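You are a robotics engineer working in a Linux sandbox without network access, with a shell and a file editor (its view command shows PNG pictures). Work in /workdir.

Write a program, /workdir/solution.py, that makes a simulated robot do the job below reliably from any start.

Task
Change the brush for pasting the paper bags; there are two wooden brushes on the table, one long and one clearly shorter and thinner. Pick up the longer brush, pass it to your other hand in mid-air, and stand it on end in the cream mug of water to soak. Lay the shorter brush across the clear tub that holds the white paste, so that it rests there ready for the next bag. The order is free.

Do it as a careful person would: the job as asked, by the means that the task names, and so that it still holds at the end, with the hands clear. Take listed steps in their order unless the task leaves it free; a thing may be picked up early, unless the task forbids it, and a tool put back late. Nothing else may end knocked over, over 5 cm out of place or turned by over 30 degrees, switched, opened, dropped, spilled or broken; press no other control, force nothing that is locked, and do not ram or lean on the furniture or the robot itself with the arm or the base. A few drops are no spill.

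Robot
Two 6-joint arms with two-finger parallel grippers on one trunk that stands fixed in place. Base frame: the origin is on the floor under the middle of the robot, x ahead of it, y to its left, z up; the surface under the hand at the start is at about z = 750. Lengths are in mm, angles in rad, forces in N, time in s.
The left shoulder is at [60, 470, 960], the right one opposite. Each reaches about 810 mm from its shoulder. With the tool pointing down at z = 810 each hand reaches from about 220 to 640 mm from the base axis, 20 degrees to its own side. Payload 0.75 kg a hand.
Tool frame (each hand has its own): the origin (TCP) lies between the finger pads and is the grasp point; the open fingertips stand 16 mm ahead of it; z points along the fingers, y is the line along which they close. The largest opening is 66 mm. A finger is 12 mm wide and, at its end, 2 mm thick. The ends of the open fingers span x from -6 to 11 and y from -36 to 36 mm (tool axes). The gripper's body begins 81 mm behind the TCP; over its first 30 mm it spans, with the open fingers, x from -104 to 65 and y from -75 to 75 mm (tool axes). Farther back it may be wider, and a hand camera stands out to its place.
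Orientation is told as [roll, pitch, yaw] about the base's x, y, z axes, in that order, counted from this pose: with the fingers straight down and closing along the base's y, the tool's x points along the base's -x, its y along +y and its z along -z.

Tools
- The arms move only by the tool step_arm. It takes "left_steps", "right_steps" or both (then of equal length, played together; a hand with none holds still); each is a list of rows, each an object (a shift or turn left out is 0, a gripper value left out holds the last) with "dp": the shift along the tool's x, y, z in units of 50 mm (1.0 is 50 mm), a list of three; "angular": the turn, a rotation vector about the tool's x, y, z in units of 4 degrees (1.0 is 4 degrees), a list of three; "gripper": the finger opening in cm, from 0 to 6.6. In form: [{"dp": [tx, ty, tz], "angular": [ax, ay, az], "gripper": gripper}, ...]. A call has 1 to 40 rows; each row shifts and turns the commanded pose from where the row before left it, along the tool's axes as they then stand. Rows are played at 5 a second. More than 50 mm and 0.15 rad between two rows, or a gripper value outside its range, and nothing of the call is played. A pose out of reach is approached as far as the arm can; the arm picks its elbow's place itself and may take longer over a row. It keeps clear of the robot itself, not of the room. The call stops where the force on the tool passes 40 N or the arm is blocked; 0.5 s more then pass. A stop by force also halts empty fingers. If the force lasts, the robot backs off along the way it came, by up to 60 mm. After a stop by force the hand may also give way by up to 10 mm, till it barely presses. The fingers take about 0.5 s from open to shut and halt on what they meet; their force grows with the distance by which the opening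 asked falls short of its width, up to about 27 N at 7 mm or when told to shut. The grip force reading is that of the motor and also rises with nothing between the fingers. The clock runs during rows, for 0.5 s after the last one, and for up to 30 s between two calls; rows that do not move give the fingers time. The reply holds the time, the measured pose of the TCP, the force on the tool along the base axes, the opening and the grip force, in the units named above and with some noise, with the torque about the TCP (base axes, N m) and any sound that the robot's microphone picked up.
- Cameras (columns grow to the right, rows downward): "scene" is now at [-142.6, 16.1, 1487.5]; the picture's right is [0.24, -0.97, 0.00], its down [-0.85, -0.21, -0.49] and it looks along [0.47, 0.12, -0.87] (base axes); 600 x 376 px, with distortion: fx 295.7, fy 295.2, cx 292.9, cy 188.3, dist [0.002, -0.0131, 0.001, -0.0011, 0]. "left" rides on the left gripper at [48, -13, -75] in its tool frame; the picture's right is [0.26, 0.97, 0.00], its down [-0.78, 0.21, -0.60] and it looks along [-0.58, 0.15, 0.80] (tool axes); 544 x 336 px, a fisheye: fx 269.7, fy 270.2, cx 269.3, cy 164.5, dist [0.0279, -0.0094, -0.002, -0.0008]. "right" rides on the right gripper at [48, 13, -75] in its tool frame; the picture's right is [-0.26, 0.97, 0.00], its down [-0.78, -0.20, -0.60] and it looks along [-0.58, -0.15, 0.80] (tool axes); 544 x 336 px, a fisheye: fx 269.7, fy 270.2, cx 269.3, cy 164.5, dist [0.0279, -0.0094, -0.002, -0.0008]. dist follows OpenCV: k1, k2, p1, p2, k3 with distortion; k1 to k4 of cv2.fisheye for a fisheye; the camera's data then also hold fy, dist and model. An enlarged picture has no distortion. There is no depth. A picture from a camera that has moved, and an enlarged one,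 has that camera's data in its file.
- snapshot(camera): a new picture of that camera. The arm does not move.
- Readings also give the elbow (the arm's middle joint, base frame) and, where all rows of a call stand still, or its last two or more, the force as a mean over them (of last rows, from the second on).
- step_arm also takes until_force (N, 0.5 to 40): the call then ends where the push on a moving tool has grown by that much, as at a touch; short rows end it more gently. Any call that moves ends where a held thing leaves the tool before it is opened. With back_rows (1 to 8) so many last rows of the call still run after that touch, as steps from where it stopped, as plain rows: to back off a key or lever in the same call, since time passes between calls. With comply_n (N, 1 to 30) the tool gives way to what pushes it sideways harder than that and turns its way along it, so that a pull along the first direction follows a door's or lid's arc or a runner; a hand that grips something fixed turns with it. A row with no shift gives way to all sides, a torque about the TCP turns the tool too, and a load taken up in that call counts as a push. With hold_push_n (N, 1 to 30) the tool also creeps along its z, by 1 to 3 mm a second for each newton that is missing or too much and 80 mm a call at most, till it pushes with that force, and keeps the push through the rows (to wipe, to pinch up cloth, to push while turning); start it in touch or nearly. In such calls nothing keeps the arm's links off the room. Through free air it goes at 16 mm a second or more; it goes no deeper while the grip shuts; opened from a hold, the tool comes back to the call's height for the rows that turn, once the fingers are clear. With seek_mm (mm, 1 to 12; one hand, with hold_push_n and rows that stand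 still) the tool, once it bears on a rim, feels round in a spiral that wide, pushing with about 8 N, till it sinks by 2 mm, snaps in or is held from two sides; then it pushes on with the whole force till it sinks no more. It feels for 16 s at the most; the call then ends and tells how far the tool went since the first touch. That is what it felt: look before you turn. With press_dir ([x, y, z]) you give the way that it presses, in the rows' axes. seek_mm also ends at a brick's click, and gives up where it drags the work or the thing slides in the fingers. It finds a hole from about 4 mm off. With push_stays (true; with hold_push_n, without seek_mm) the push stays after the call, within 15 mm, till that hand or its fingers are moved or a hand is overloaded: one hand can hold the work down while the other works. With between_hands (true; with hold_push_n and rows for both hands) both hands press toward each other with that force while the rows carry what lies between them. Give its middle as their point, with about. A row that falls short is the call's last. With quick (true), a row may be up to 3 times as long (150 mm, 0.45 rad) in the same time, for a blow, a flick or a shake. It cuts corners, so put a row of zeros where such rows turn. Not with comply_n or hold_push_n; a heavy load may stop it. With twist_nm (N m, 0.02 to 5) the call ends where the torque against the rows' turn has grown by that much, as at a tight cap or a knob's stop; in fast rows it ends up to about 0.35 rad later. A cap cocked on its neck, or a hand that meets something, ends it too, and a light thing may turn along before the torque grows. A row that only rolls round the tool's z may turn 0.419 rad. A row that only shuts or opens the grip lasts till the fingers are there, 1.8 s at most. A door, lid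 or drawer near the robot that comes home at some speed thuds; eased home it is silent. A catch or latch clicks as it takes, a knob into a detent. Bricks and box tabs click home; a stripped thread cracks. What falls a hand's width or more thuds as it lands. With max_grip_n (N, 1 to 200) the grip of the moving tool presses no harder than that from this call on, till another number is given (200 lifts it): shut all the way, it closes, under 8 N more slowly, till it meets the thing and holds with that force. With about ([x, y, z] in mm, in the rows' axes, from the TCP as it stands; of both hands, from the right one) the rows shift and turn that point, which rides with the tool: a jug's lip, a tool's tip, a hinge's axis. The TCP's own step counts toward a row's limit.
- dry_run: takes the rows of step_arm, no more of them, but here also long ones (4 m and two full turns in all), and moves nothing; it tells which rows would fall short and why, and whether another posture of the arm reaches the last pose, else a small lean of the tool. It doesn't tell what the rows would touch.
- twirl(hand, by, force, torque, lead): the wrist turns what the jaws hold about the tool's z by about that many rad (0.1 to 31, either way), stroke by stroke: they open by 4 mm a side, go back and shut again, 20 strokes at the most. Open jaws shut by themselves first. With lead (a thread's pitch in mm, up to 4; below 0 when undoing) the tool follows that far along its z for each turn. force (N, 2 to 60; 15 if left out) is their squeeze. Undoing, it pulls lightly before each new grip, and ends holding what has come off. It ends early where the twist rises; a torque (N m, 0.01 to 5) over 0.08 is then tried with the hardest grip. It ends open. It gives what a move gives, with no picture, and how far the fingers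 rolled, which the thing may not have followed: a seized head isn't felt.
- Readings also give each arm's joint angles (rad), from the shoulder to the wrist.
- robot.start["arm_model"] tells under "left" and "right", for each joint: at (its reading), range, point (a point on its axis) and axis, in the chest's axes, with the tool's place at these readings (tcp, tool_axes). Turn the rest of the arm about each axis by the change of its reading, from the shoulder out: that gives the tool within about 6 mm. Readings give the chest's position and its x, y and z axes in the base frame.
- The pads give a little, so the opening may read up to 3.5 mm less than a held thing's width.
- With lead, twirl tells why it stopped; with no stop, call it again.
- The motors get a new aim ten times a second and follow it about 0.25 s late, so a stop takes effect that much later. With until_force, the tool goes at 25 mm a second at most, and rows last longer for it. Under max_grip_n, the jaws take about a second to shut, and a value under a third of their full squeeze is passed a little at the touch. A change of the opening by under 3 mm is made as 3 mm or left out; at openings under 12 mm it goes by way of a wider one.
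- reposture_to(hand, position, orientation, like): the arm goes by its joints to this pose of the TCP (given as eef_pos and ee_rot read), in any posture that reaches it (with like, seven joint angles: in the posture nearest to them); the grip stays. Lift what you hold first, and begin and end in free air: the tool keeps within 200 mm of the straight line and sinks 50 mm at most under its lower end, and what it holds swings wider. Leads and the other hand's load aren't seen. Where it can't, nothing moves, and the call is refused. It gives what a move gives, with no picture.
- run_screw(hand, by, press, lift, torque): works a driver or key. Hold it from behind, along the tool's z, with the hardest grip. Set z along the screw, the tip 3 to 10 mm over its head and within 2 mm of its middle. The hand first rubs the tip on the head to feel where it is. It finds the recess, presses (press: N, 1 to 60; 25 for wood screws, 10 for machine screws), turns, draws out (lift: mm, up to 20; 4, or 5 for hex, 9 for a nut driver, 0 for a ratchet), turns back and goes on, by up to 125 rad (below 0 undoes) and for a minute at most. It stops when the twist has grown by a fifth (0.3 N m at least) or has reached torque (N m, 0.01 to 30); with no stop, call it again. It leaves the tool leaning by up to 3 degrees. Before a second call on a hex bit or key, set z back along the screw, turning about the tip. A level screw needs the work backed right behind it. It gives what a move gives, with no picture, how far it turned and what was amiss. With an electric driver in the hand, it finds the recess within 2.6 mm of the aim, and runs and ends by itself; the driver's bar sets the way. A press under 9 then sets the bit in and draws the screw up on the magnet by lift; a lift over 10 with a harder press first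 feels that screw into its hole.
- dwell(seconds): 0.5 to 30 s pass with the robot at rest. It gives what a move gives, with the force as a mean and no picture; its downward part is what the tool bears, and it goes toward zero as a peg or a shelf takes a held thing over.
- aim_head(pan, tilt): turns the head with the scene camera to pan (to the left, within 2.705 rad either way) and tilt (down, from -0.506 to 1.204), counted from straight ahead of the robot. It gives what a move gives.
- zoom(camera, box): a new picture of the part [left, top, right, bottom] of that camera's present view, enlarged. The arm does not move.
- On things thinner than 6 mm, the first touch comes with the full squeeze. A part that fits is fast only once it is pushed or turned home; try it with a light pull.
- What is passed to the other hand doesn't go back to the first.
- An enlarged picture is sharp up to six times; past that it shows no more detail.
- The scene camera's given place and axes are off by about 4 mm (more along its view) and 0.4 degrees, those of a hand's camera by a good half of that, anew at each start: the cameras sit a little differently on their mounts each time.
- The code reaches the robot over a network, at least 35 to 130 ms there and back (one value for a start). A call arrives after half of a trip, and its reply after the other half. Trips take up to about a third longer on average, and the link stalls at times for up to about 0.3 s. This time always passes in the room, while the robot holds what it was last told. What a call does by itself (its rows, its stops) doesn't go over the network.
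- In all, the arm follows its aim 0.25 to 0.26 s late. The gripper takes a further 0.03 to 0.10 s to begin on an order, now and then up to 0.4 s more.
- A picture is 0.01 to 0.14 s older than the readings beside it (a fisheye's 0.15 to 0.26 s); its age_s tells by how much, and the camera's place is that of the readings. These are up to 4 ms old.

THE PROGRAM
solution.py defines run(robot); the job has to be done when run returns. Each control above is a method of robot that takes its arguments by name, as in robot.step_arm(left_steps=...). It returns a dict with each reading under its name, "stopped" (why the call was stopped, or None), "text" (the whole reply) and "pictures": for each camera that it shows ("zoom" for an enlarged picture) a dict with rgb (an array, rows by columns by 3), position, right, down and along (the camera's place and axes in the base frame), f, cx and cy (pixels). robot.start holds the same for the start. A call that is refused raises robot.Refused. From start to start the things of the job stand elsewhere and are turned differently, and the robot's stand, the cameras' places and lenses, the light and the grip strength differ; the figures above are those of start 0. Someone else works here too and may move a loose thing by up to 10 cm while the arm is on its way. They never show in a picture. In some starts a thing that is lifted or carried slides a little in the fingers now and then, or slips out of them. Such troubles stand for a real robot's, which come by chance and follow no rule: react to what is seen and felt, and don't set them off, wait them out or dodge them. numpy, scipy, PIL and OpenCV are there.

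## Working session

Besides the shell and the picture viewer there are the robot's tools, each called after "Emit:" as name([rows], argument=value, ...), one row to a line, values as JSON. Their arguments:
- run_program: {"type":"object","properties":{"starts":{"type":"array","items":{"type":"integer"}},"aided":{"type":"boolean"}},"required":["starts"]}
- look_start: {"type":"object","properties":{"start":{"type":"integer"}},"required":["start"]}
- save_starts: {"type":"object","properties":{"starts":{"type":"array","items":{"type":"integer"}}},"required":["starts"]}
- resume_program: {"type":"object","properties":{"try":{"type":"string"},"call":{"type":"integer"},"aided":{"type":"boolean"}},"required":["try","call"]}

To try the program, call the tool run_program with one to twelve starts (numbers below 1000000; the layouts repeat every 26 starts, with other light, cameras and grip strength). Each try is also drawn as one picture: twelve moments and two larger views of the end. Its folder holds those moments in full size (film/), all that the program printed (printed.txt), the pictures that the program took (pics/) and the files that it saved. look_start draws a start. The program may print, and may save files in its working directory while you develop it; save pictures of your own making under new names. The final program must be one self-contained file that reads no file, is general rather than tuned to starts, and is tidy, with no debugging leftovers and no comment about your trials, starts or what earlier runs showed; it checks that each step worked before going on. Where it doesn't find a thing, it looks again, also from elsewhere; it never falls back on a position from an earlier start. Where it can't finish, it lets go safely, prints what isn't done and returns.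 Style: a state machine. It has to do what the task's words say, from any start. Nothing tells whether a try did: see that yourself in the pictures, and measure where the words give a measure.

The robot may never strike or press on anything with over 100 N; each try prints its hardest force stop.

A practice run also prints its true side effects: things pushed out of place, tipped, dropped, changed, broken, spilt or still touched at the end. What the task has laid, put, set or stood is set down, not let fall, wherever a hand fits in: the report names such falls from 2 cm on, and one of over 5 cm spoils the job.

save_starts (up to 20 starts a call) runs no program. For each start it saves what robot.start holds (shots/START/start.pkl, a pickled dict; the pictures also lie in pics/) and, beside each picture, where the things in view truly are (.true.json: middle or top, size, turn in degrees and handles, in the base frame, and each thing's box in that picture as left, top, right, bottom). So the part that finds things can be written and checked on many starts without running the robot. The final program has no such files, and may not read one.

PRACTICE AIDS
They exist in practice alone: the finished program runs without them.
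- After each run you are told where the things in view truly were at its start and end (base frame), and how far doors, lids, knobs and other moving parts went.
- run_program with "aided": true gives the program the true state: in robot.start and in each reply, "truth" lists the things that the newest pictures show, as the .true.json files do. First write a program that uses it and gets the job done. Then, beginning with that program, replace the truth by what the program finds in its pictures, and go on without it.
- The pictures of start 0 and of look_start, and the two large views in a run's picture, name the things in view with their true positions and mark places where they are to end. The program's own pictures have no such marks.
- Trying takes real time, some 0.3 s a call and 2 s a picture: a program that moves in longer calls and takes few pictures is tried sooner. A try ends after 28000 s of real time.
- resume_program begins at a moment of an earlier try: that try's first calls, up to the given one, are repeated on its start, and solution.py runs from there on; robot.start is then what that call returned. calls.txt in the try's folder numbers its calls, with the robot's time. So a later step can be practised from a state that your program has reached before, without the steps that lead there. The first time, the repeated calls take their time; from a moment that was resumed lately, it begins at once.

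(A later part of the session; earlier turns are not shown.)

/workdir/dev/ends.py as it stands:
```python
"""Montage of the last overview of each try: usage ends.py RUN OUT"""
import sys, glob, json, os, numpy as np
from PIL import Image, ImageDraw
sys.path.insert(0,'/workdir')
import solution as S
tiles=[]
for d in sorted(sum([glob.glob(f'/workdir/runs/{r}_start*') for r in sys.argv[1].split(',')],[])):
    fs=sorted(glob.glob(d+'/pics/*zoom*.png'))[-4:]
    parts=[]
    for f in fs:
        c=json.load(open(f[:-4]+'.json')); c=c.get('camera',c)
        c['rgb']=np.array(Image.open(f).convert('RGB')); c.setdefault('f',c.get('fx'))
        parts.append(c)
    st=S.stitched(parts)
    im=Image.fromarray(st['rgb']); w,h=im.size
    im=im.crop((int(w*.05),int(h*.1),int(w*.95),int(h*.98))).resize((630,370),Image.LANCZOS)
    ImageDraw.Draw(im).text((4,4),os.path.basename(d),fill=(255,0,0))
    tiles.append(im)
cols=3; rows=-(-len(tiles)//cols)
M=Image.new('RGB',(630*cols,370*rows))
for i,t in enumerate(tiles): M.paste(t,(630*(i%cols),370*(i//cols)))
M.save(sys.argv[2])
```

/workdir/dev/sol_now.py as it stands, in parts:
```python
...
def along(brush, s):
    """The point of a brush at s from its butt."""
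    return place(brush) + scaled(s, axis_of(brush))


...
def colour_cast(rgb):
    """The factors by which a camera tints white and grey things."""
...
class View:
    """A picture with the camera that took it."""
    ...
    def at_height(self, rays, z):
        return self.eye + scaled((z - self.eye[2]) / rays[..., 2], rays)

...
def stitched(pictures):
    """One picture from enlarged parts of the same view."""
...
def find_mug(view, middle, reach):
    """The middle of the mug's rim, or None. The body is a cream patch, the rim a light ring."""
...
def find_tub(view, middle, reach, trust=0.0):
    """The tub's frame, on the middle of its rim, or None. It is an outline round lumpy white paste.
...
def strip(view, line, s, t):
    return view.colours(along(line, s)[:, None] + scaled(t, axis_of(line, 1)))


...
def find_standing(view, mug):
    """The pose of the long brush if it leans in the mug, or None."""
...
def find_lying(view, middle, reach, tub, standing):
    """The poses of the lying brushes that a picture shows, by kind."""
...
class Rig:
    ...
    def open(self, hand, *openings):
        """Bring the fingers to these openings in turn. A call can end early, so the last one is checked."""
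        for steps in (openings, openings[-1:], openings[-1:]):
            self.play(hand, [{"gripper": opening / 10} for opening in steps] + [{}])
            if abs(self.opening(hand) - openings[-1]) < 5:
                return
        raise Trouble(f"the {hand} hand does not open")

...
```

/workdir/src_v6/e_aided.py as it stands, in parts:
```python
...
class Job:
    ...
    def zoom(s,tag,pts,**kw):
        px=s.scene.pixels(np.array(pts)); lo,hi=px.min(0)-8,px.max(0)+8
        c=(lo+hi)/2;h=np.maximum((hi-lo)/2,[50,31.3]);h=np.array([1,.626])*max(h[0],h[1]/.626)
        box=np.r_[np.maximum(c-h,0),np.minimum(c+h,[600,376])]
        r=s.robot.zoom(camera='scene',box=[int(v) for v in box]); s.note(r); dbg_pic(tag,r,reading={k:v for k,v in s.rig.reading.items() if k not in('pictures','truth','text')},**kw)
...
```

Emit:
run_program(starts=[2026,2027,2002,2003,2004,2005,2006,2007,2008], aided=false)

```text
start 2026: the program ran to its end; ended at 253 s after 147 calls; force stops 0; side effects: none; picture: runs/045_start2026/film.png
truly, at the start (base frame, mm): paste brush middle [614.0, 163.0, 811.0], turned 64.0 degrees; mug middle [639.0, -74.0, 797.0], turned 169.0 degrees; narrow brush middle [463.0, -25.0, 755.0], turned 58.0 degrees; paste tub middle [629.0, 163.0, 778.0], turned -81.0 degrees; starch paste middle [624.0, 177.0, 769.0]; bone folder middle [642.0, -189.0, 753.0], turned -18.0 degrees; half-made paper bag middle [568.0, 458.0, 754.0]; card mat middle [575.0, 462.0, 750.0], its own corners [[438.0, 691.0, 750.0], [426.0, 238.0, 750.0], [709.0, 251.0, 750.0], [725.0, 668.0, 750.0]], 100% lying open; paper sheet under the former middle [566.0, 492.0, 751.0], its own corners [[413.0, 718.0, 750.0], [424.0, 249.0, 751.0], [719.0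, 289.0, 751.0], [708.0, 710.0, 750.0]], 100% lying open
truly, at the end (base frame, mm): paste brush middle [685.0, -134.0, 899.0], turned 122.0 degrees; mug middle [639.0, -74.0, 797.0], turned 169.0 degrees; narrow brush middle [647.0, 166.0, 810.0], turned 175.0 degrees; paste tub middle [629.0, 164.0, 778.0], turned -81.0 degrees; paper sheet under the former middle [566.0, 492.0, 751.0], its own corners [[413.0, 718.0, 750.0], [424.0, 249.0, 751.0], [719.0, 289.0, 751.0], [708.0, 710.0, 750.0]], 100% lying open; half-made paper bag middle [568.0, 458.0, 754.0]; card mat middle [575.0, 462.0, 750.0], its own corners [[438.0, 691.0, 750.0], [426.0, 238.0, 750.0], [709.0, 251.0, 750.0], [725.0, 668.0, 750.0]], 100% lying open
pick_narrow: the left hand's camera does not find the narrow brush
Done.

start 2027: the program ran to its end; ended at 151 s after 93 calls; force stops 0; side effects: none; picture: runs/045_start2027/film.png
truly, at the start (base frame, mm): paste brush middle [414.0, 163.0, 811.0], turned 64.0 degrees; mug middle [461.0, -67.0, 797.0], turned -17.0 degrees; narrow brush middle [250.0, 41.0, 755.0], turned -89.0 degrees; paste tub middle [429.0, 163.0, 778.0], turned -81.0 degrees; starch paste middle [424.0, 177.0, 769.0]; bone folder middle [442.0, -189.0, 753.0], turned -18.0 degrees; half-made paper bag middle [368.0, 458.0, 754.0]; card mat middle [375.0, 462.0, 750.0], its own corners [[238.0, 691.0, 750.0], [226.0, 238.0, 750.0], [509.0, 251.0, 750.0], [525.0, 668.0, 750.0]], 100% lying open; cardboard former middle [453.0, 459.0, 753.0], turned -90.0 degrees; paper sheet under the former middle [366.0, 492.0, 751.0], its own corners [[213.0, 718.0, 750.0], [224.0, 249.0, 751.0], [519.0, 289.0, 751.0], [508.0, 710.0, 750.0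]], 100% lying open
truly, at the end (base frame, mm): paste brush middle [505.0, -84.0, 898.0], turned 159.0 degrees; mug middle [461.0, -67.0, 797.0], turned -17.0 degrees; narrow brush middle [414.0, 164.0, 810.0], turned -1.0 degrees; paste tub middle [429.0, 164.0, 778.0], turned -81.0 degrees; half-made paper bag middle [368.0, 458.0, 754.0]; paper sheet under the former middle [366.0, 492.0, 751.0], its own corners [[213.0, 718.0, 750.0], [224.0, 249.0, 751.0], [519.0, 289.0, 751.0], [508.0, 710.0, 750.0]], 100% lying open; card mat middle [375.0, 462.0, 750.0], its own corners [[238.0, 691.0, 750.0], [226.0, 238.0, 750.0], [509.0, 251.0, 750.0], [525.0, 668.0, 750.0]], 100% lying open; cardboard former middle [453.0, 459.0, 753.0], turned -90.0 degrees; starch paste middle [425.0, 176.0, 769.0]
Done.

start 2002: the program ran to its end; ended at 192 s after 103 calls; force stops 0; side effects: none; picture: runs/045_start2002/film.png
truly, at the start (base frame, mm): paste brush middle [414.0, 63.0, 811.0], turned 64.0 degrees; mug middle [391.0, -166.0, 797.0], turned -89.0 degrees; narrow brush middle [264.0, -57.0, 755.0], turned -118.0 degrees; paste tub middle [429.0, 63.0, 778.0], turned -81.0 degrees; starch paste middle [424.0, 77.0, 769.0]; bone folder middle [442.0, -289.0, 753.0], turned -18.0 degrees; half-made paper bag middle [368.0, 358.0, 754.0]; card mat middle [375.0, 362.0, 750.0], its own corners [[238.0, 591.0, 750.0], [226.0, 138.0, 750.0], [509.0, 151.0, 750.0], [525.0, 568.0, 750.0]], 100% lying open; cardboard former middle [453.0, 359.0, 753.0], turned -90.0 degrees; paper sheet under the former middle [366.0, 392.0, 751.0], its own corners [[213.0, 618.0, 750.0], [224.0, 149.0, 751.0], [519.0, 189.0, 751.0], [508.0, 610.0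, 750.0]], 100% lying open; spare blank middle [681.0, -134.0, 751.0], its own corners [[551.0, 78.0, 751.0], [546.0, -342.0, 751.0], [811.0, -345.0, 751.0], [816.0, 75.0, 751.0]], 100% lying open; spare blank middle [683.0, -138.0, 752.0], its own corners [[555.0, 75.0, 752.0], [546.0, -345.0, 752.0], [811.0, -350.0, 752.0], [820.0, 70.0, 752.0]], 100% lying open; spare blank middle [684.0, -128.0, 751.0], its own corners [[549.0, 81.0, 751.0], [554.0, -339.0, 751.0], [819.0, -337.0, 751.0], [814.0, 83.0, 751.0]], 100% lying open; spare blank middle [683.0, -135.0, 750.0], its own corners [[556.0, 78.0, 750.0], [546.0, -342.0, 750.0], [811.0, -349.0, 751.0], [821.0, 71.0, 750.0]], 100% lying open; spare blank middle [689.0, -128.0, 751.0], its own corners [[553.0, 80.0, 751.0], [560.0, -340.0, 751.0], [825.0, -336.0, 751.0], [818.0, 84.0, 751.0]], 100% lying open; spare blank middle [687.0, -140.0, 750.0], its own corners [[550.0, 66.0, 750.0], [560.0, -353.0, 750.0], [825.0, -347.0, 750.0], [814.0, 73.0, 750.0]], 100% lying open
truly, at the end (base frame, mm): paste brush middle [431.0, -98.0, 898.0], turned -130.0 degrees; mug middle [391.0, -166.0, 797.0], turned -89.0 degrees; narrow brush middle [410.0, 61.0, 810.0], turned 9.0 degrees; paste tub middle [429.0, 64.0, 778.0], turned -81.0 degrees; paper sheet under the former middle [366.0, 392.0, 751.0], its own corners [[213.0, 618.0, 750.0], [224.0, 149.0, 751.0], [519.0, 189.0, 751.0], [508.0, 610.0, 750.0]], 100% lying open; half-made paper bag middle [368.0, 358.0, 754.0]; card mat middle [375.0, 362.0, 750.0], its own corners [[238.0, 591.0, 750.0], [226.0, 138.0, 750.0], [509.0, 151.0, 750.0], [525.0, 568.0, 750.0]], 100% lying open; cardboard former middle [453.0, 359.0, 753.0], turned -90.0 degrees; bone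 folder middle [442.0, -289.0, 753.0], turned -18.0 degrees; paper bag middle [475.0, 711.0, 752.0]; paper bag middle [500.0, 750.0, 782.0]; paper bag middle [478.0, 758.0, 775.0]; paper bag middle [479.0, 753.0, 771.0]; paper bag middle [478.0, 750.0, 768.0]; paper bag middle [492.0, 755.0, 778.0]; paper bag middle [473.0, 749.0, 764.0]
Done.

start 2003: the program ran to its end; ended at 171 s after 106 calls; force stops 0; side effects: none; picture: runs/045_start2003/film.png
truly, at the start (base frame, mm): paste brush middle [364.0, 63.0, 811.0], turned 64.0 degrees; mug middle [392.0, -180.0, 797.0], turned -157.0 degrees; narrow brush middle [255.0, -31.0, 755.0], turned 99.0 degrees; paste tub middle [379.0, 64.0, 778.0], turned -81.0 degrees; starch paste middle [374.0, 77.0, 769.0]; bone folder middle [392.0, -289.0, 753.0], turned -18.0 degrees; half-made paper bag middle [318.0, 358.0, 754.0]; card mat middle [325.0, 362.0, 750.0], its own corners [[188.0, 591.0, 750.0], [176.0, 138.0, 750.0], [459.0, 151.0, 750.0], [475.0, 568.0, 750.0]], 100% lying open; cardboard former middle [403.0, 359.0, 753.0], turned -90.0 degrees; paper sheet under the former middle [316.0, 392.0, 751.0], its own corners [[163.0, 618.0, 750.0], [174.0, 149.0, 751.0], [469.0, 189.0, 751.0], [458.0, 610.0, 750.0]], 100% lying open; spare blank middle [631.0, -134.0, 751.0], its own corners [[501.0, 78.0, 751.0], [496.0, -342.0, 751.0], [761.0, -345.0, 751.0], [766.0, 75.0, 751.0]], 100% lying open; spare blank middle [633.0, -137.0, 752.0], its own corners [[505.0, 75.0, 752.0], [496.0, -345.0, 752.0], [761.0, -350.0, 752.0], [770.0, 70.0, 752.0]], 100% lying open; spare blank middle [633.0, -135.0, 750.0], its own corners [[506.0, 78.0, 750.0], [496.0, -342.0, 750.0], [761.0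, -348.0, 751.0], [771.0, 71.0, 750.0]], 100% lying open; spare blank middle [634.0, -128.0, 751.0], its own corners [[499.0, 81.0, 751.0], [504.0, -339.0, 751.0], [769.0, -336.0, 751.0], [764.0, 84.0, 751.0]], 100% lying open; spare blank middle [637.0, -140.0, 750.0], its own corners [[500.0, 67.0, 750.0], [511.0, -353.0, 750.0], [775.0, -346.0, 750.0], [764.0, 74.0, 750.0]], 100% lying open; spare blank middle [639.0, -128.0, 751.0], its own corners [[503.0, 80.0, 751.0], [510.0, -340.0, 751.0], [775.0, -335.0, 751.0], [768.0, 85.0, 751.0]], 100% lying open
truly, at the end (base frame, mm): paste brush middle [391.0, -236.0, 898.0], turned 75.0 degrees; mug middle [392.0, -180.0, 797.0], turned -159.0 degrees; narrow brush middle [374.0, 59.0, 810.0], turned 10.0 degrees; paste tub middle [379.0, 63.0, 778.0], turned -81.0 degrees; paper sheet under the former middle [316.0, 392.0, 751.0], its own corners [[163.0, 618.0, 750.0], [174.0, 149.0, 751.0], [469.0, 189.0, 751.0], [458.0, 610.0, 750.0]], 100% lying open; half-made paper bag middle [318.0, 358.0, 754.0]; card mat middle [325.0, 362.0, 750.0], its own corners [[188.0, 591.0, 750.0], [176.0, 138.0, 750.0], [459.0, 151.0, 750.0], [475.0, 568.0, 750.0]], 100% lying open; cardboard former middle [403.0, 359.0, 753.0], turned -90.0 degrees; bone folder middle [392.0, -289.0, 753.0], turned -18.0 degrees; paper bag middle [425.0, 711.0, 752.0]; paper bag middle [450.0, 750.0, 782.0]; paper bag middle [442.0, 755.0, 778.0]; paper bag middle [428.0, 758.0, 775.0]; paper bag middle [429.0, 753.0, 771.0]; paper bag middle [428.0, 750.0, 768.0]; paper bag middle [423.0, 749.0, 764.0]
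Done.

start 2004: the program ran to its end; ended at 148 s after 92 calls; force stops 0; side effects: none; picture: runs/045_start2004/film.png
truly, at the start (base frame, mm): paste brush middle [414.0, 163.0, 811.0], turned 64.0 degrees; mug middle [424.0, -69.0, 797.0], turned 30.0 degrees; narrow brush middle [243.0, 45.0, 755.0], turned -113.0 degrees; paste tub middle [429.0, 163.0, 778.0], turned -81.0 degrees; bone folder middle [442.0, -189.0, 753.0], turned -18.0 degrees; starch paste middle [424.0, 177.0, 769.0]; spare blank middle [681.0, -34.0, 751.0], its own corners [[551.0, 178.0, 751.0], [546.0, -242.0, 751.0], [811.0, -245.0, 751.0], [816.0, 175.0, 751.0]], 100% lying open; spare blank middle [683.0, -38.0, 752.0], its own corners [[555.0, 175.0, 752.0], [546.0, -245.0, 752.0], [811.0, -250.0, 752.0], [820.0, 170.0, 752.0]], 100% lying open; spare blank middle [683.0, -35.0, 750.0], its own corners [[556.0, 178.0, 750.0], [546.0, -242.0, 750.0], [811.0, -249.0, 751.0], [821.0, 171.0, 750.0]], 100% lying open; spare blank middle [684.0, -28.0, 751.0], its own corners [[549.0, 181.0, 751.0], [554.0, -239.0, 751.0], [819.0, -237.0, 751.0], [814.0, 183.0, 751.0]], 100% lying open; spare blank middle [687.0, -40.0, 750.0], its own corners [[550.0, 166.0, 750.0], [560.0, -253.0, 750.0], [825.0, -247.0, 750.0], [814.0, 173.0, 750.0]], 100% lying open; spare blank middle [689.0, -28.0, 751.0], its own corners [[553.0, 180.0, 751.0], [560.0, -240.0, 751.0], [825.0, -236.0, 751.0], [818.0, 184.0, 751.0]], 100% lying open
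truly, at the end (base frame, mm): paste brush middle [471.0, -99.0, 901.0], turned 161.0 degrees; mug middle [424.0, -69.0, 797.0], turned 30.0 degrees; narrow brush middle [426.0, 163.0, 810.0], turned 8.0 degrees; paste tub middle [429.0, 164.0, 778.0], turned -81.0 degrees; half-made paper bag middle [368.0, 458.0, 754.0]; paper sheet under the former middle [366.0, 492.0, 751.0], its own corners [[213.0, 718.0, 750.0], [224.0, 249.0, 751.0], [519.0, 289.0, 751.0], [508.0, 710.0, 750.0]], 100% lying open; card mat middle [375.0, 462.0, 750.0], its own corners [[238.0, 691.0, 750.0], [226.0, 238.0, 750.0], [509.0, 251.0, 750.0], [525.0, 668.0, 750.0]], 100% lying open; cardboard former middle [453.0, 459.0, 753.0], turned -90.0 degrees; starch paste middle [429.0, 172.0, 770.0]
Done.

start 2005: the program ran to its end; ended at 161 s after 88 calls; force stops 0; side effects: none; picture: runs/045_start2005/film.png
truly, at the start (base frame, mm): paste brush middle [264.0, 338.0, 811.0], turned 109.0 degrees; mug middle [412.0, 158.0, 797.0], turned -135.0 degrees; narrow brush middle [239.0, 183.0, 755.0], turned 138.0 degrees; paste tub middle [282.0, 349.0, 778.0], turned -35.0 degrees; starch paste middle [273.0, 355.0, 769.0]; cardboard former middle [67.0, 574.0, 753.0], turned -45.0 degrees; card mat middle [9.0, 521.0, 750.0], its own corners [[-249.0, 586.0, 750.0], [63.0, 258.0, 750.0], [253.0, 467.0, 750.0], [-30.0, 773.0, 750.0]], 100% lying open; paper sheet under the former middle [-18.0, 536.0, 751.0], its own corners [[-286.0, 587.0, 750.0], [53.0, 264.0, 751.0], [233.0, 501.0, 751.0], [-72.0, 791.0, 750.0]], 100% lying open; small paper sheet middle [395.0, 639.0, 751.0], its own corners [[292.0, 634.0, 751.0], [379.0, 537.0, 751.0],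 [498.0, 644.0, 751.0], [411.0, 741.0, 751.0]], 100% lying open; small paper sheet middle [395.0, 642.0, 751.0], its own corners [[293.0, 630.0, 751.0], [386.0, 539.0, 751.0], [498.0, 653.0, 751.0], [405.0, 744.0, 751.0]], 100% lying open; small paper sheet middle [395.0, 644.0, 751.0], its own corners [[293.0, 632.0, 751.0], [386.0, 542.0, 751.0], [497.0, 657.0, 751.0], [404.0, 747.0, 751.0]], 100% lying open; small paper sheet middle [402.0, 641.0, 750.0], its own corners [[299.0, 634.0, 750.0], [388.0, 539.0, 750.0], [505.0, 648.0, 750.0], [416.0, 744.0, 750.0]], 100% lying open; spare blank middle [574.0, 393.0, 751.0], its own corners [[331.0, 446.0, 751.0], [631.0, 152.0, 751.0], [817.0, 341.0, 751.0], [517.0, 635.0, 751.0]], 100% lying open; spare blank middle [578.0, 397.0, 751.0], its own corners [[334.0, 447.0, 751.0], [637.0, 156.0, 751.0], [821.0, 346.0, 751.0], [519.0, 638.0, 751.0]], 100% lying open; spare blank middle [576.0, 387.0, 751.0], its own corners [[335.0, 445.0, 751.0], [628.0, 145.0, 751.0], [818.0, 330.0, 751.0], [524.0, 630.0, 751.0]], 100% lying open; spare blank middle [580.0, 386.0, 752.0], its own corners [[339.0, 446.0, 752.0], [630.0, 142.0, 752.0], [821.0, 326.0, 752.0], [530.0, 629.0, 752.0]], 100% lying open
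truly, at the end (base frame, mm): paste brush middle [473.0, 124.0, 898.0], turned 136.0 degrees; mug middle [417.0, 158.0, 797.0], turned -129.0 degrees; narrow brush middle [281.0, 348.0, 810.0], turned -131.0 degrees; paste tub middle [282.0, 349.0, 778.0], turned -35.0 degrees; starch paste middle [273.0, 355.0, 769.0]; small paper sheet middle [395.0, 639.0, 751.0], its own corners [[292.0, 634.0, 751.0], [379.0, 537.0, 751.0], [498.0, 644.0, 751.0], [411.0, 741.0, 751.0]], 100% lying open; small paper sheet middle [395.0, 642.0, 751.0], its own corners [[293.0, 630.0, 751.0], [386.0, 539.0, 751.0], [498.0, 653.0, 751.0], [405.0, 744.0, 751.0]], 100% lying open; small paper sheet middle [402.0, 641.0, 750.0], its own corners [[299.0, 634.0, 750.0], [388.0, 539.0, 750.0], [505.0, 648.0, 750.0], [416.0, 744.0, 750.0]], 100% lying open; small paper sheet middle [395.0, 644.0, 751.0], its own corners [[293.0, 632.0, 751.0], [386.0, 542.0, 751.0], [497.0, 657.0, 751.0], [404.0, 747.0, 751.0]], 100% lying open; spare blank middle [574.0, 393.0, 751.0], its own corners [[331.0, 446.0, 751.0], [631.0, 152.0, 751.0], [817.0, 341.0, 751.0], [517.0, 635.0, 751.0]], 100% lying open; spare blank middle [578.0, 397.0, 751.0], its own corners [[334.0, 447.0, 751.0], [637.0, 156.0, 751.0], [821.0, 346.0, 751.0], [519.0, 638.0, 751.0]], 100% lying open; spare blank middle [576.0, 387.0, 751.0], its own corners [[335.0, 445.0, 751.0], [628.0, 145.0, 751.0], [818.0, 330.0, 751.0], [524.0, 630.0, 751.0]], 100% lying open; spare blank middle [579.0, 388.0, 750.0], its own corners [[338.0, 448.0, 750.0], [628.0, 144.0, 750.0], [820.0, 327.0, 751.0], [530.0, 631.0, 750.0]], 100% lying open; spare blank middle [580.0, 386.0, 752.0], its own corners [[339.0, 446.0, 752.0], [630.0, 142.0,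 752.0], [821.0, 326.0, 752.0], [530.0, 629.0, 752.0]], 100% lying open; spare blank middle [585.0, 387.0, 750.0], its own corners [[341.0, 436.0, 750.0], [646.0, 147.0, 750.0], [829.0, 339.0, 750.0], [524.0, 628.0, 750.0]], 100% lying open; cardboard former middle [67.0, 574.0, 753.0], turned -45.0 degrees
Done.

start 2006: the program ran to its end; ended at 149 s after 88 calls; force stops 0; side effects: none; picture: runs/045_start2006/film.png
truly, at the start (base frame, mm): paste brush middle [364.0, 113.0, 811.0], turned 64.0 degrees; mug middle [372.0, -128.0, 797.0], turned 165.0 degrees; narrow brush middle [250.0, -111.0, 755.0], turned 91.0 degrees; paste tub middle [379.0, 114.0, 778.0], turned -81.0 degrees; starch paste middle [374.0, 127.0, 769.0]; half-made paper bag middle [318.0, 408.0, 754.0]; cardboard former middle [403.0, 409.0, 753.0], turned -90.0 degrees; card mat middle [325.0, 412.0, 750.0], its own corners [[188.0, 641.0, 750.0], [176.0, 188.0, 750.0], [459.0, 201.0, 750.0], [475.0, 618.0, 750.0]], 100% lying open; bone folder middle [392.0, -239.0, 753.0], turned -18.0 degrees; paper sheet under the former middle [316.0, 442.0, 751.0], its own corners [[163.0, 668.0, 750.0], [174.0, 199.0, 751.0], [469.0, 239.0, 751.0], [458.0, 660.0, 750.0]], 100% lying open; small paper sheet middle [681.0, 223.0, 751.0], its own corners [[605.0, 292.0, 751.0], [598.0, 162.0, 751.0], [758.0, 153.0, 751.0], [765.0, 283.0, 751.0]], 100% lying open; small paper sheet middle [683.0, 224.0, 751.0], its own corners [[603.0, 289.0, 751.0], [604.0, 159.0, 751.0], [764.0, 160.0, 751.0], [763.0, 290.0, 751.0]], 100% lying open; small paper sheet middle [685.0, 227.0, 751.0], its own corners [[604.0, 290.0, 751.0], [606.0, 160.0, 751.0], [766.0, 163.0, 751.0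], [764.0, 293.0, 751.0]], 100% lying open; small paper sheet middle [688.0, 219.0, 750.0], its own corners [[610.0, 287.0, 750.0], [606.0, 157.0, 750.0], [765.0, 152.0, 750.0], [770.0, 282.0, 750.0]], 100% lying open
truly, at the end (base frame, mm): paste brush middle [446.0, -103.0, 898.0], turned -155.0 degrees; mug middle [372.0, -129.0, 797.0], turned 165.0 degrees; narrow brush middle [350.0, 105.0, 810.0], turned 18.0 degrees; paste tub middle [379.0, 114.0, 778.0], turned -81.0 degrees; paper sheet under the former middle [316.0, 442.0, 751.0], its own corners [[163.0, 668.0, 750.0], [174.0, 199.0, 751.0], [469.0, 239.0, 751.0], [458.0, 660.0, 750.0]], 100% lying open; half-made paper bag middle [318.0, 408.0, 754.0]; card mat middle [325.0, 412.0, 750.0], its own corners [[188.0, 641.0, 750.0], [176.0, 188.0, 750.0], [459.0, 201.0, 750.0], [475.0, 618.0, 750.0]], 100% lying open; cardboard former middle [403.0, 409.0, 753.0], turned -90.0 degrees; bone folder middle [392.0, -239.0, 753.0], turned -18.0 degrees; paper bag middle [425.0, 761.0, 752.0]; paper bag middle [450.0, 800.0, 782.0]; paper bag middle [522.0, 722.0, 753.0]; paper bag middle [442.0, 805.0, 778.0]; paper bag middle [429.0, 803.0, 771.0]; paper bag middle [428.0, 800.0, 768.0]; paper bag middle [428.0, 808.0, 775.0]
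Done.

start 2007: the program ran to its end; ended at 151 s after 95 calls; force stops 0; side effects: none; picture: runs/045_start2007/film.png
truly, at the start (base frame, mm): paste brush middle [464.0, 113.0, 811.0], turned 64.0 degrees; mug middle [461.0, -114.0, 797.0], turned -159.0 degrees; narrow brush middle [288.0, -77.0, 755.0], turned -112.0 degrees; paste tub middle [479.0, 114.0, 778.0], turned -81.0 degrees; bone folder middle [492.0, -239.0, 753.0], turned -18.0 degrees; starch paste middle [474.0, 127.0, 769.0]; half-made paper bag middle [418.0, 408.0, 754.0]; card mat middle [425.0, 412.0, 750.0], its own corners [[288.0, 641.0, 750.0], [276.0, 188.0, 750.0], [559.0, 201.0, 750.0], [575.0, 618.0, 750.0]], 100% lying open; paper sheet under the former middle [416.0, 442.0, 751.0], its own corners [[263.0, 668.0, 750.0], [274.0, 199.0, 751.0], [569.0, 239.0, 751.0], [558.0, 660.0, 750.0]], 100% lying open; cardboard former middle [503.0, 409.0, 753.0], turned -90.0 degrees
truly, at the end (base frame, mm): paste brush middle [539.0, -125.0, 898.0], turned 163.0 degrees; mug middle [461.0, -114.0, 797.0], turned -159.0 degrees; narrow brush middle [469.0, 108.0, 810.0], turned 9.0 degrees; paste tub middle [479.0, 114.0, 778.0], turned -81.0 degrees; paper sheet under the former middle [416.0, 442.0, 751.0], its own corners [[263.0, 668.0, 750.0], [274.0, 199.0, 751.0], [569.0, 239.0, 751.0], [558.0, 660.0, 750.0]], 100% lying open; half-made paper bag middle [418.0, 408.0, 754.0]; card mat middle [425.0, 412.0, 750.0], its own corners [[288.0, 641.0, 750.0], [276.0, 188.0, 750.0], [559.0, 201.0, 750.0], [575.0, 618.0, 750.0]], 100% lying open; cardboard former middle [503.0, 409.0, 753.0], turned -90.0 degrees; bone folder middle [492.0, -239.0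, 753.0], turned -18.0 degrees
Done.

start 2008: the program ran to its end; ended at 152 s after 91 calls; force stops 0; side effects: none; picture: runs/045_start2008/film.png
truly, at the start (base frame, mm): paste brush middle [414.0, 163.0, 811.0], turned 64.0 degrees; mug middle [440.0, -48.0, 797.0], turned -90.0 degrees; narrow brush middle [238.0, 90.0, 755.0], turned -76.0 degrees; paste tub middle [429.0, 163.0, 778.0], turned -81.0 degrees; starch paste middle [424.0, 177.0, 769.0]; half-made paper bag middle [368.0, 458.0, 754.0]; card mat middle [375.0, 462.0, 750.0], its own corners [[238.0, 691.0, 750.0], [226.0, 238.0, 750.0], [509.0, 251.0, 750.0], [525.0, 668.0, 750.0]], 100% lying open; cardboard former middle [453.0, 459.0, 753.0], turned -90.0 degrees; paper sheet under the former middle [366.0, 492.0, 751.0], its own corners [[213.0, 718.0, 750.0], [224.0, 249.0, 751.0], [519.0, 289.0, 751.0], [508.0, 710.0, 750.0]], 100% lying open; bone folder middle [442.0, -189.0, 753.0], turned -18.0 degrees; small paper sheet middle [732.0, 272.0, 751.0], its own corners [[655.0, 341.0, 751.0], [648.0, 212.0, 751.0], [808.0, 203.0, 751.0], [815.0, 333.0, 751.0]], 100% lying open; small paper sheet middle [733.0, 274.0, 751.0], its own corners [[653.0, 338.0, 751.0], [654.0, 208.0, 751.0], [814.0, 210.0, 751.0], [813.0, 340.0, 751.0]], 100% lying open
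truly, at the end (base frame, mm): paste brush middle [504.0, -24.0, 898.0], turned -177.0 degrees; mug middle [440.0, -48.0, 797.0], turned -90.0 degrees; narrow brush middle [411.0, 161.0, 810.0], turned 10.0 degrees; paste tub middle [429.0, 164.0, 778.0], turned -81.0 degrees; half-made paper bag middle [368.0, 458.0, 754.0]; paper sheet under the former middle [366.0, 492.0, 751.0], its own corners [[213.0, 718.0, 750.0], [224.0, 249.0, 751.0], [519.0, 289.0, 751.0], [508.0, 710.0, 750.0]], 100% lying open; card mat middle [375.0, 462.0, 750.0], its own corners [[238.0, 691.0, 750.0], [226.0, 238.0, 750.0], [509.0, 251.0, 750.0], [525.0, 668.0, 750.0]], 100% lying open; cardboard former middle [453.0, 459.0, 753.0], turned -90.0 degrees; starch paste middle [422.0, 178.0, 770.0]; bone folder middle [442.0, -189.0, 753.0], turned -18.0 degrees
Done.
```

```bash
cd /workdir && python3 dev/ends.py 045 /workdir/dev/ends045.png; python3 - <<'E'
import glob
from PIL import Image, ImageDraw
d='/workdir/runs/045_start2026/pics/'
fs=[f for f in sorted(glob.glob(d+'*.png'))]
print(' '.join(f[-13:-4].strip('s/') for f in fs))
E
```

```text
000_left 000_right 000_scene 005_zoom 006_zoom 007_zoom 008_zoom 014_left 016_left 018_left 021_left 027_zoom 032_right 034_right 037_right 047_zoom 049_zoom 056_zoom 058_zoom 062_zoom 064_zoom 069_zoom 072_zoom 080_zoom 081_zoom 082_zoom 083_zoom 088_left 091_left 093_left 098_zoom 099_zoom 100_zoom 101_zoom 106_right 108_right 114_right 120_zoom 132_zoom 133_zoom 134_zoom 135_zoom 140_left 142_left 146_left 151_left 160_zoom 166_zoom 175_zoom 176_zoom 177_zoom 178_zoom
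```

View /workdir/dev/ends045.png

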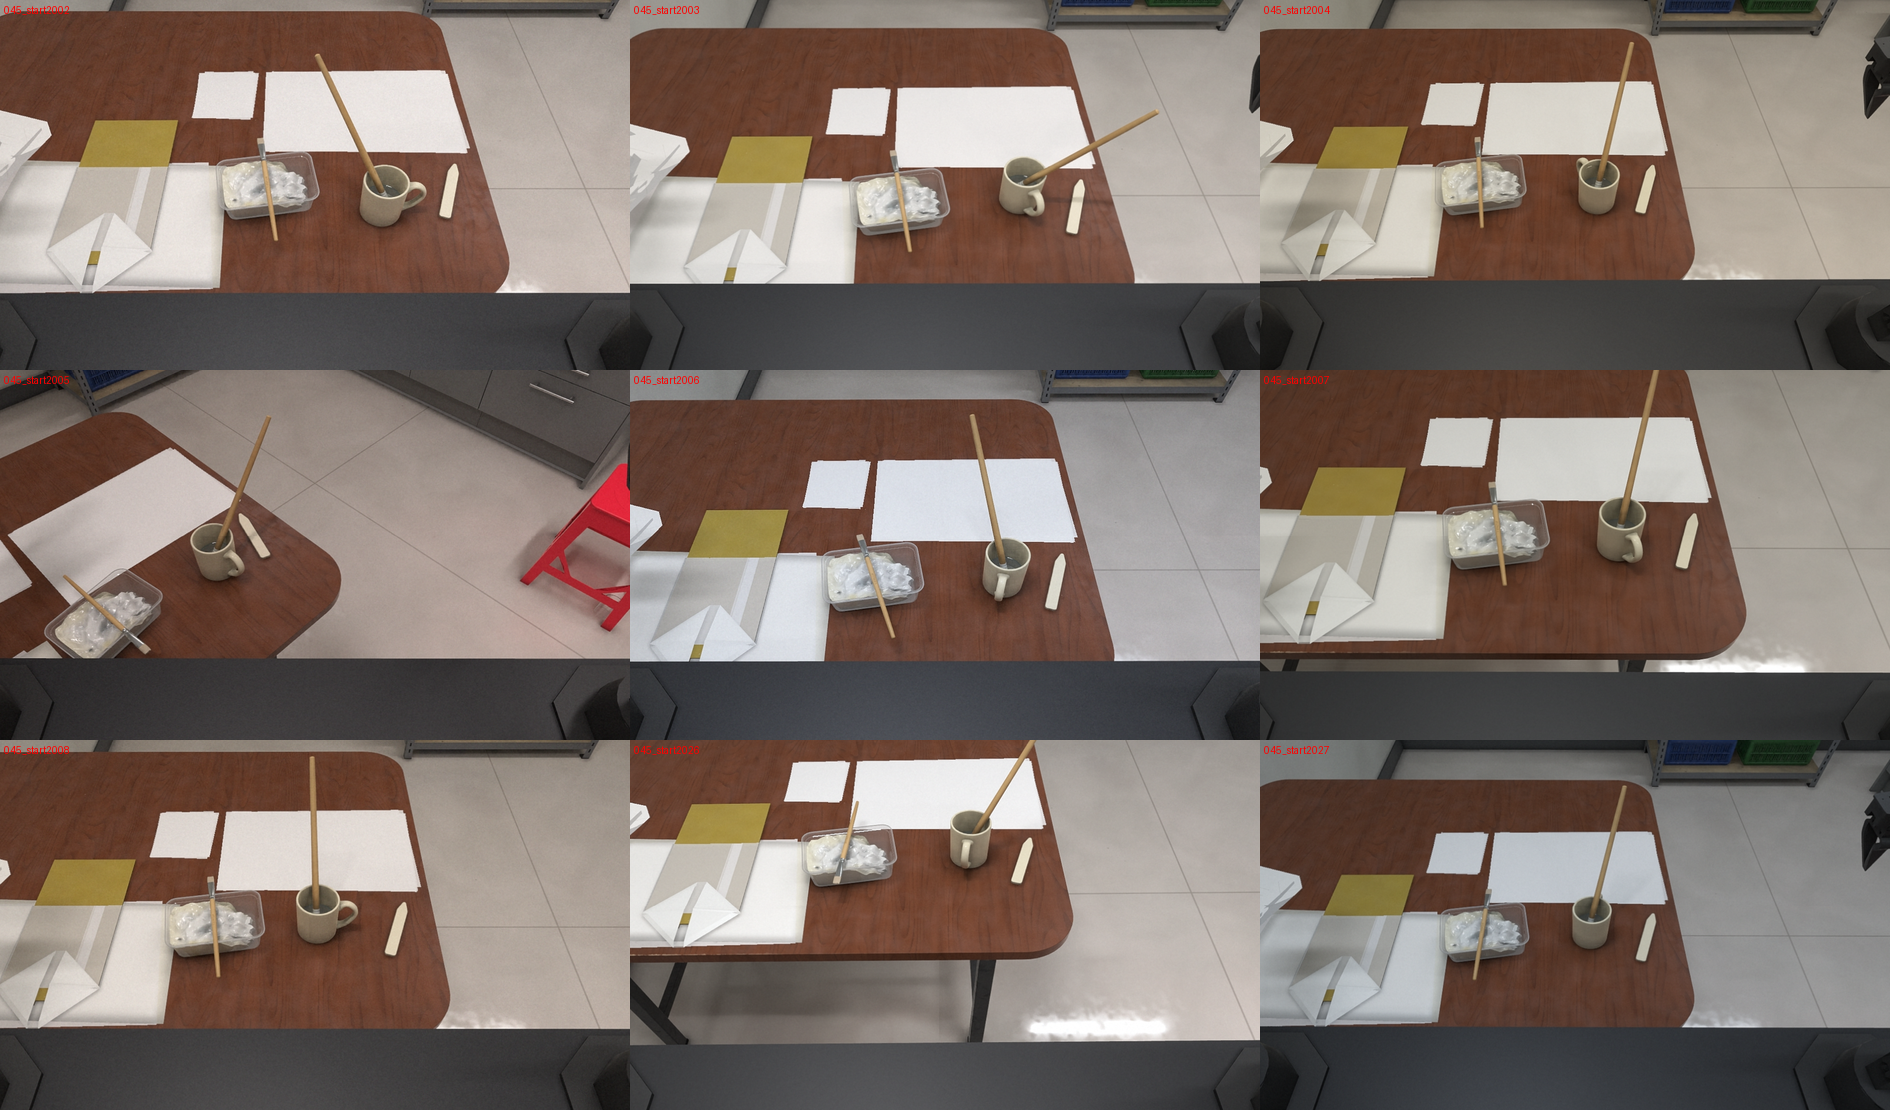

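View /workdir/runs/045_start2026/film.png

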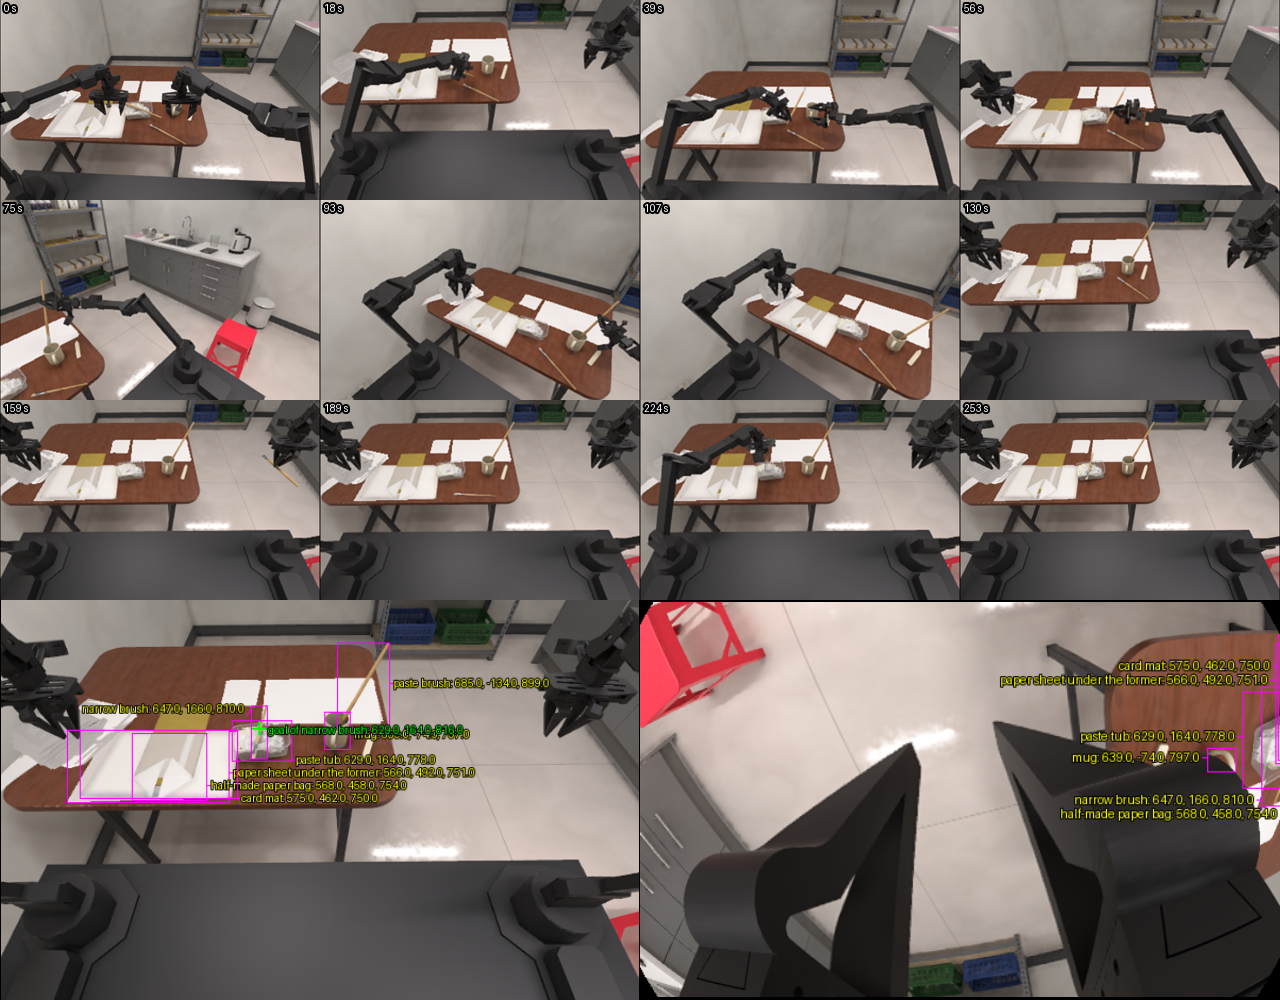

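```bash
cd /workdir && cat > dev/surveys.py <<'E'
"""What each overview of a try shows: usage surveys.py RUN_DIR..."""
import sys, glob, json, numpy as np
from PIL import Image
sys.path.insert(0,'/workdir/dev')
import sol_now as S
np.set_printoptions(precision=0,suppress=True)
def meta(f): return json.load(open(f[:-4]+'.json'))
def load(f):
    c=meta(f); c['rgb']=np.array(Image.open(f).convert('RGB')); return c
for d in sys.argv[1:]:
    print(d); cast=S.colour_cast(load(d+'/pics/000_scene.png')['rgb'])
    fs={int(f.split('/')[-1][:3]):f for f in glob.glob(d+'/pics/*zoom.png')}
    for n in sorted(fs):
        if all(n+k in fs for k in range(4)) and n-1 not in fs:
            v=S.View(S.stitched([load(fs[n+k]) for k in range(4)]),cast)
            mid=v.at_height(v.axes[2],750)+90*S.X; mug=S.find_mug(v,mid,(320,520)); tub=S.find_tub(v,mid,(320,520))
            if mug is None or tub is None: print(' ',n,'hidden'); continue
            st=S.find_standing(v,mug); ly=S.find_lying(v,mid,(320,520),tub,st)
            print(' ',n,'mug',mug[:2],'standing',st is not None,*[f'{k.name} {S.along(b,k.length/2)} yaw {np.degrees(np.arctan2(b[1,0],b[0,0])):.0f}' for k,b in ly.items()])
E
python3 dev/surveys.py runs/045_start2026 runs/045_start2005
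```

```text
runs/045_start2026
  5 mug [639. -74.] standing False narrow brush [451. -26. 755.] yaw 58 long brush [596. 159. 811.] yaw 65
  80 mug [639. -74.] standing True narrow brush [451. -26. 755.] yaw 58
  98 mug [639. -74.] standing True narrow brush [491. -96. 755.] yaw 46
  132 mug [639. -74.] standing True narrow brush [435.   6. 755.] yaw 87
  175 mug [639. -74.] standing True narrow brush [635. 164. 808.] yaw 176
runs/045_start2005
  5 mug [423. 168.] standing False long brush [265. 332. 811.] yaw 109 narrow brush [239. 181. 755.] yaw 137
  70 mug [423. 169.] standing True narrow brush [239. 182. 755.] yaw 137
  106 mug [427. 169.] standing True narrow brush [284. 349. 810.] yaw -131
```

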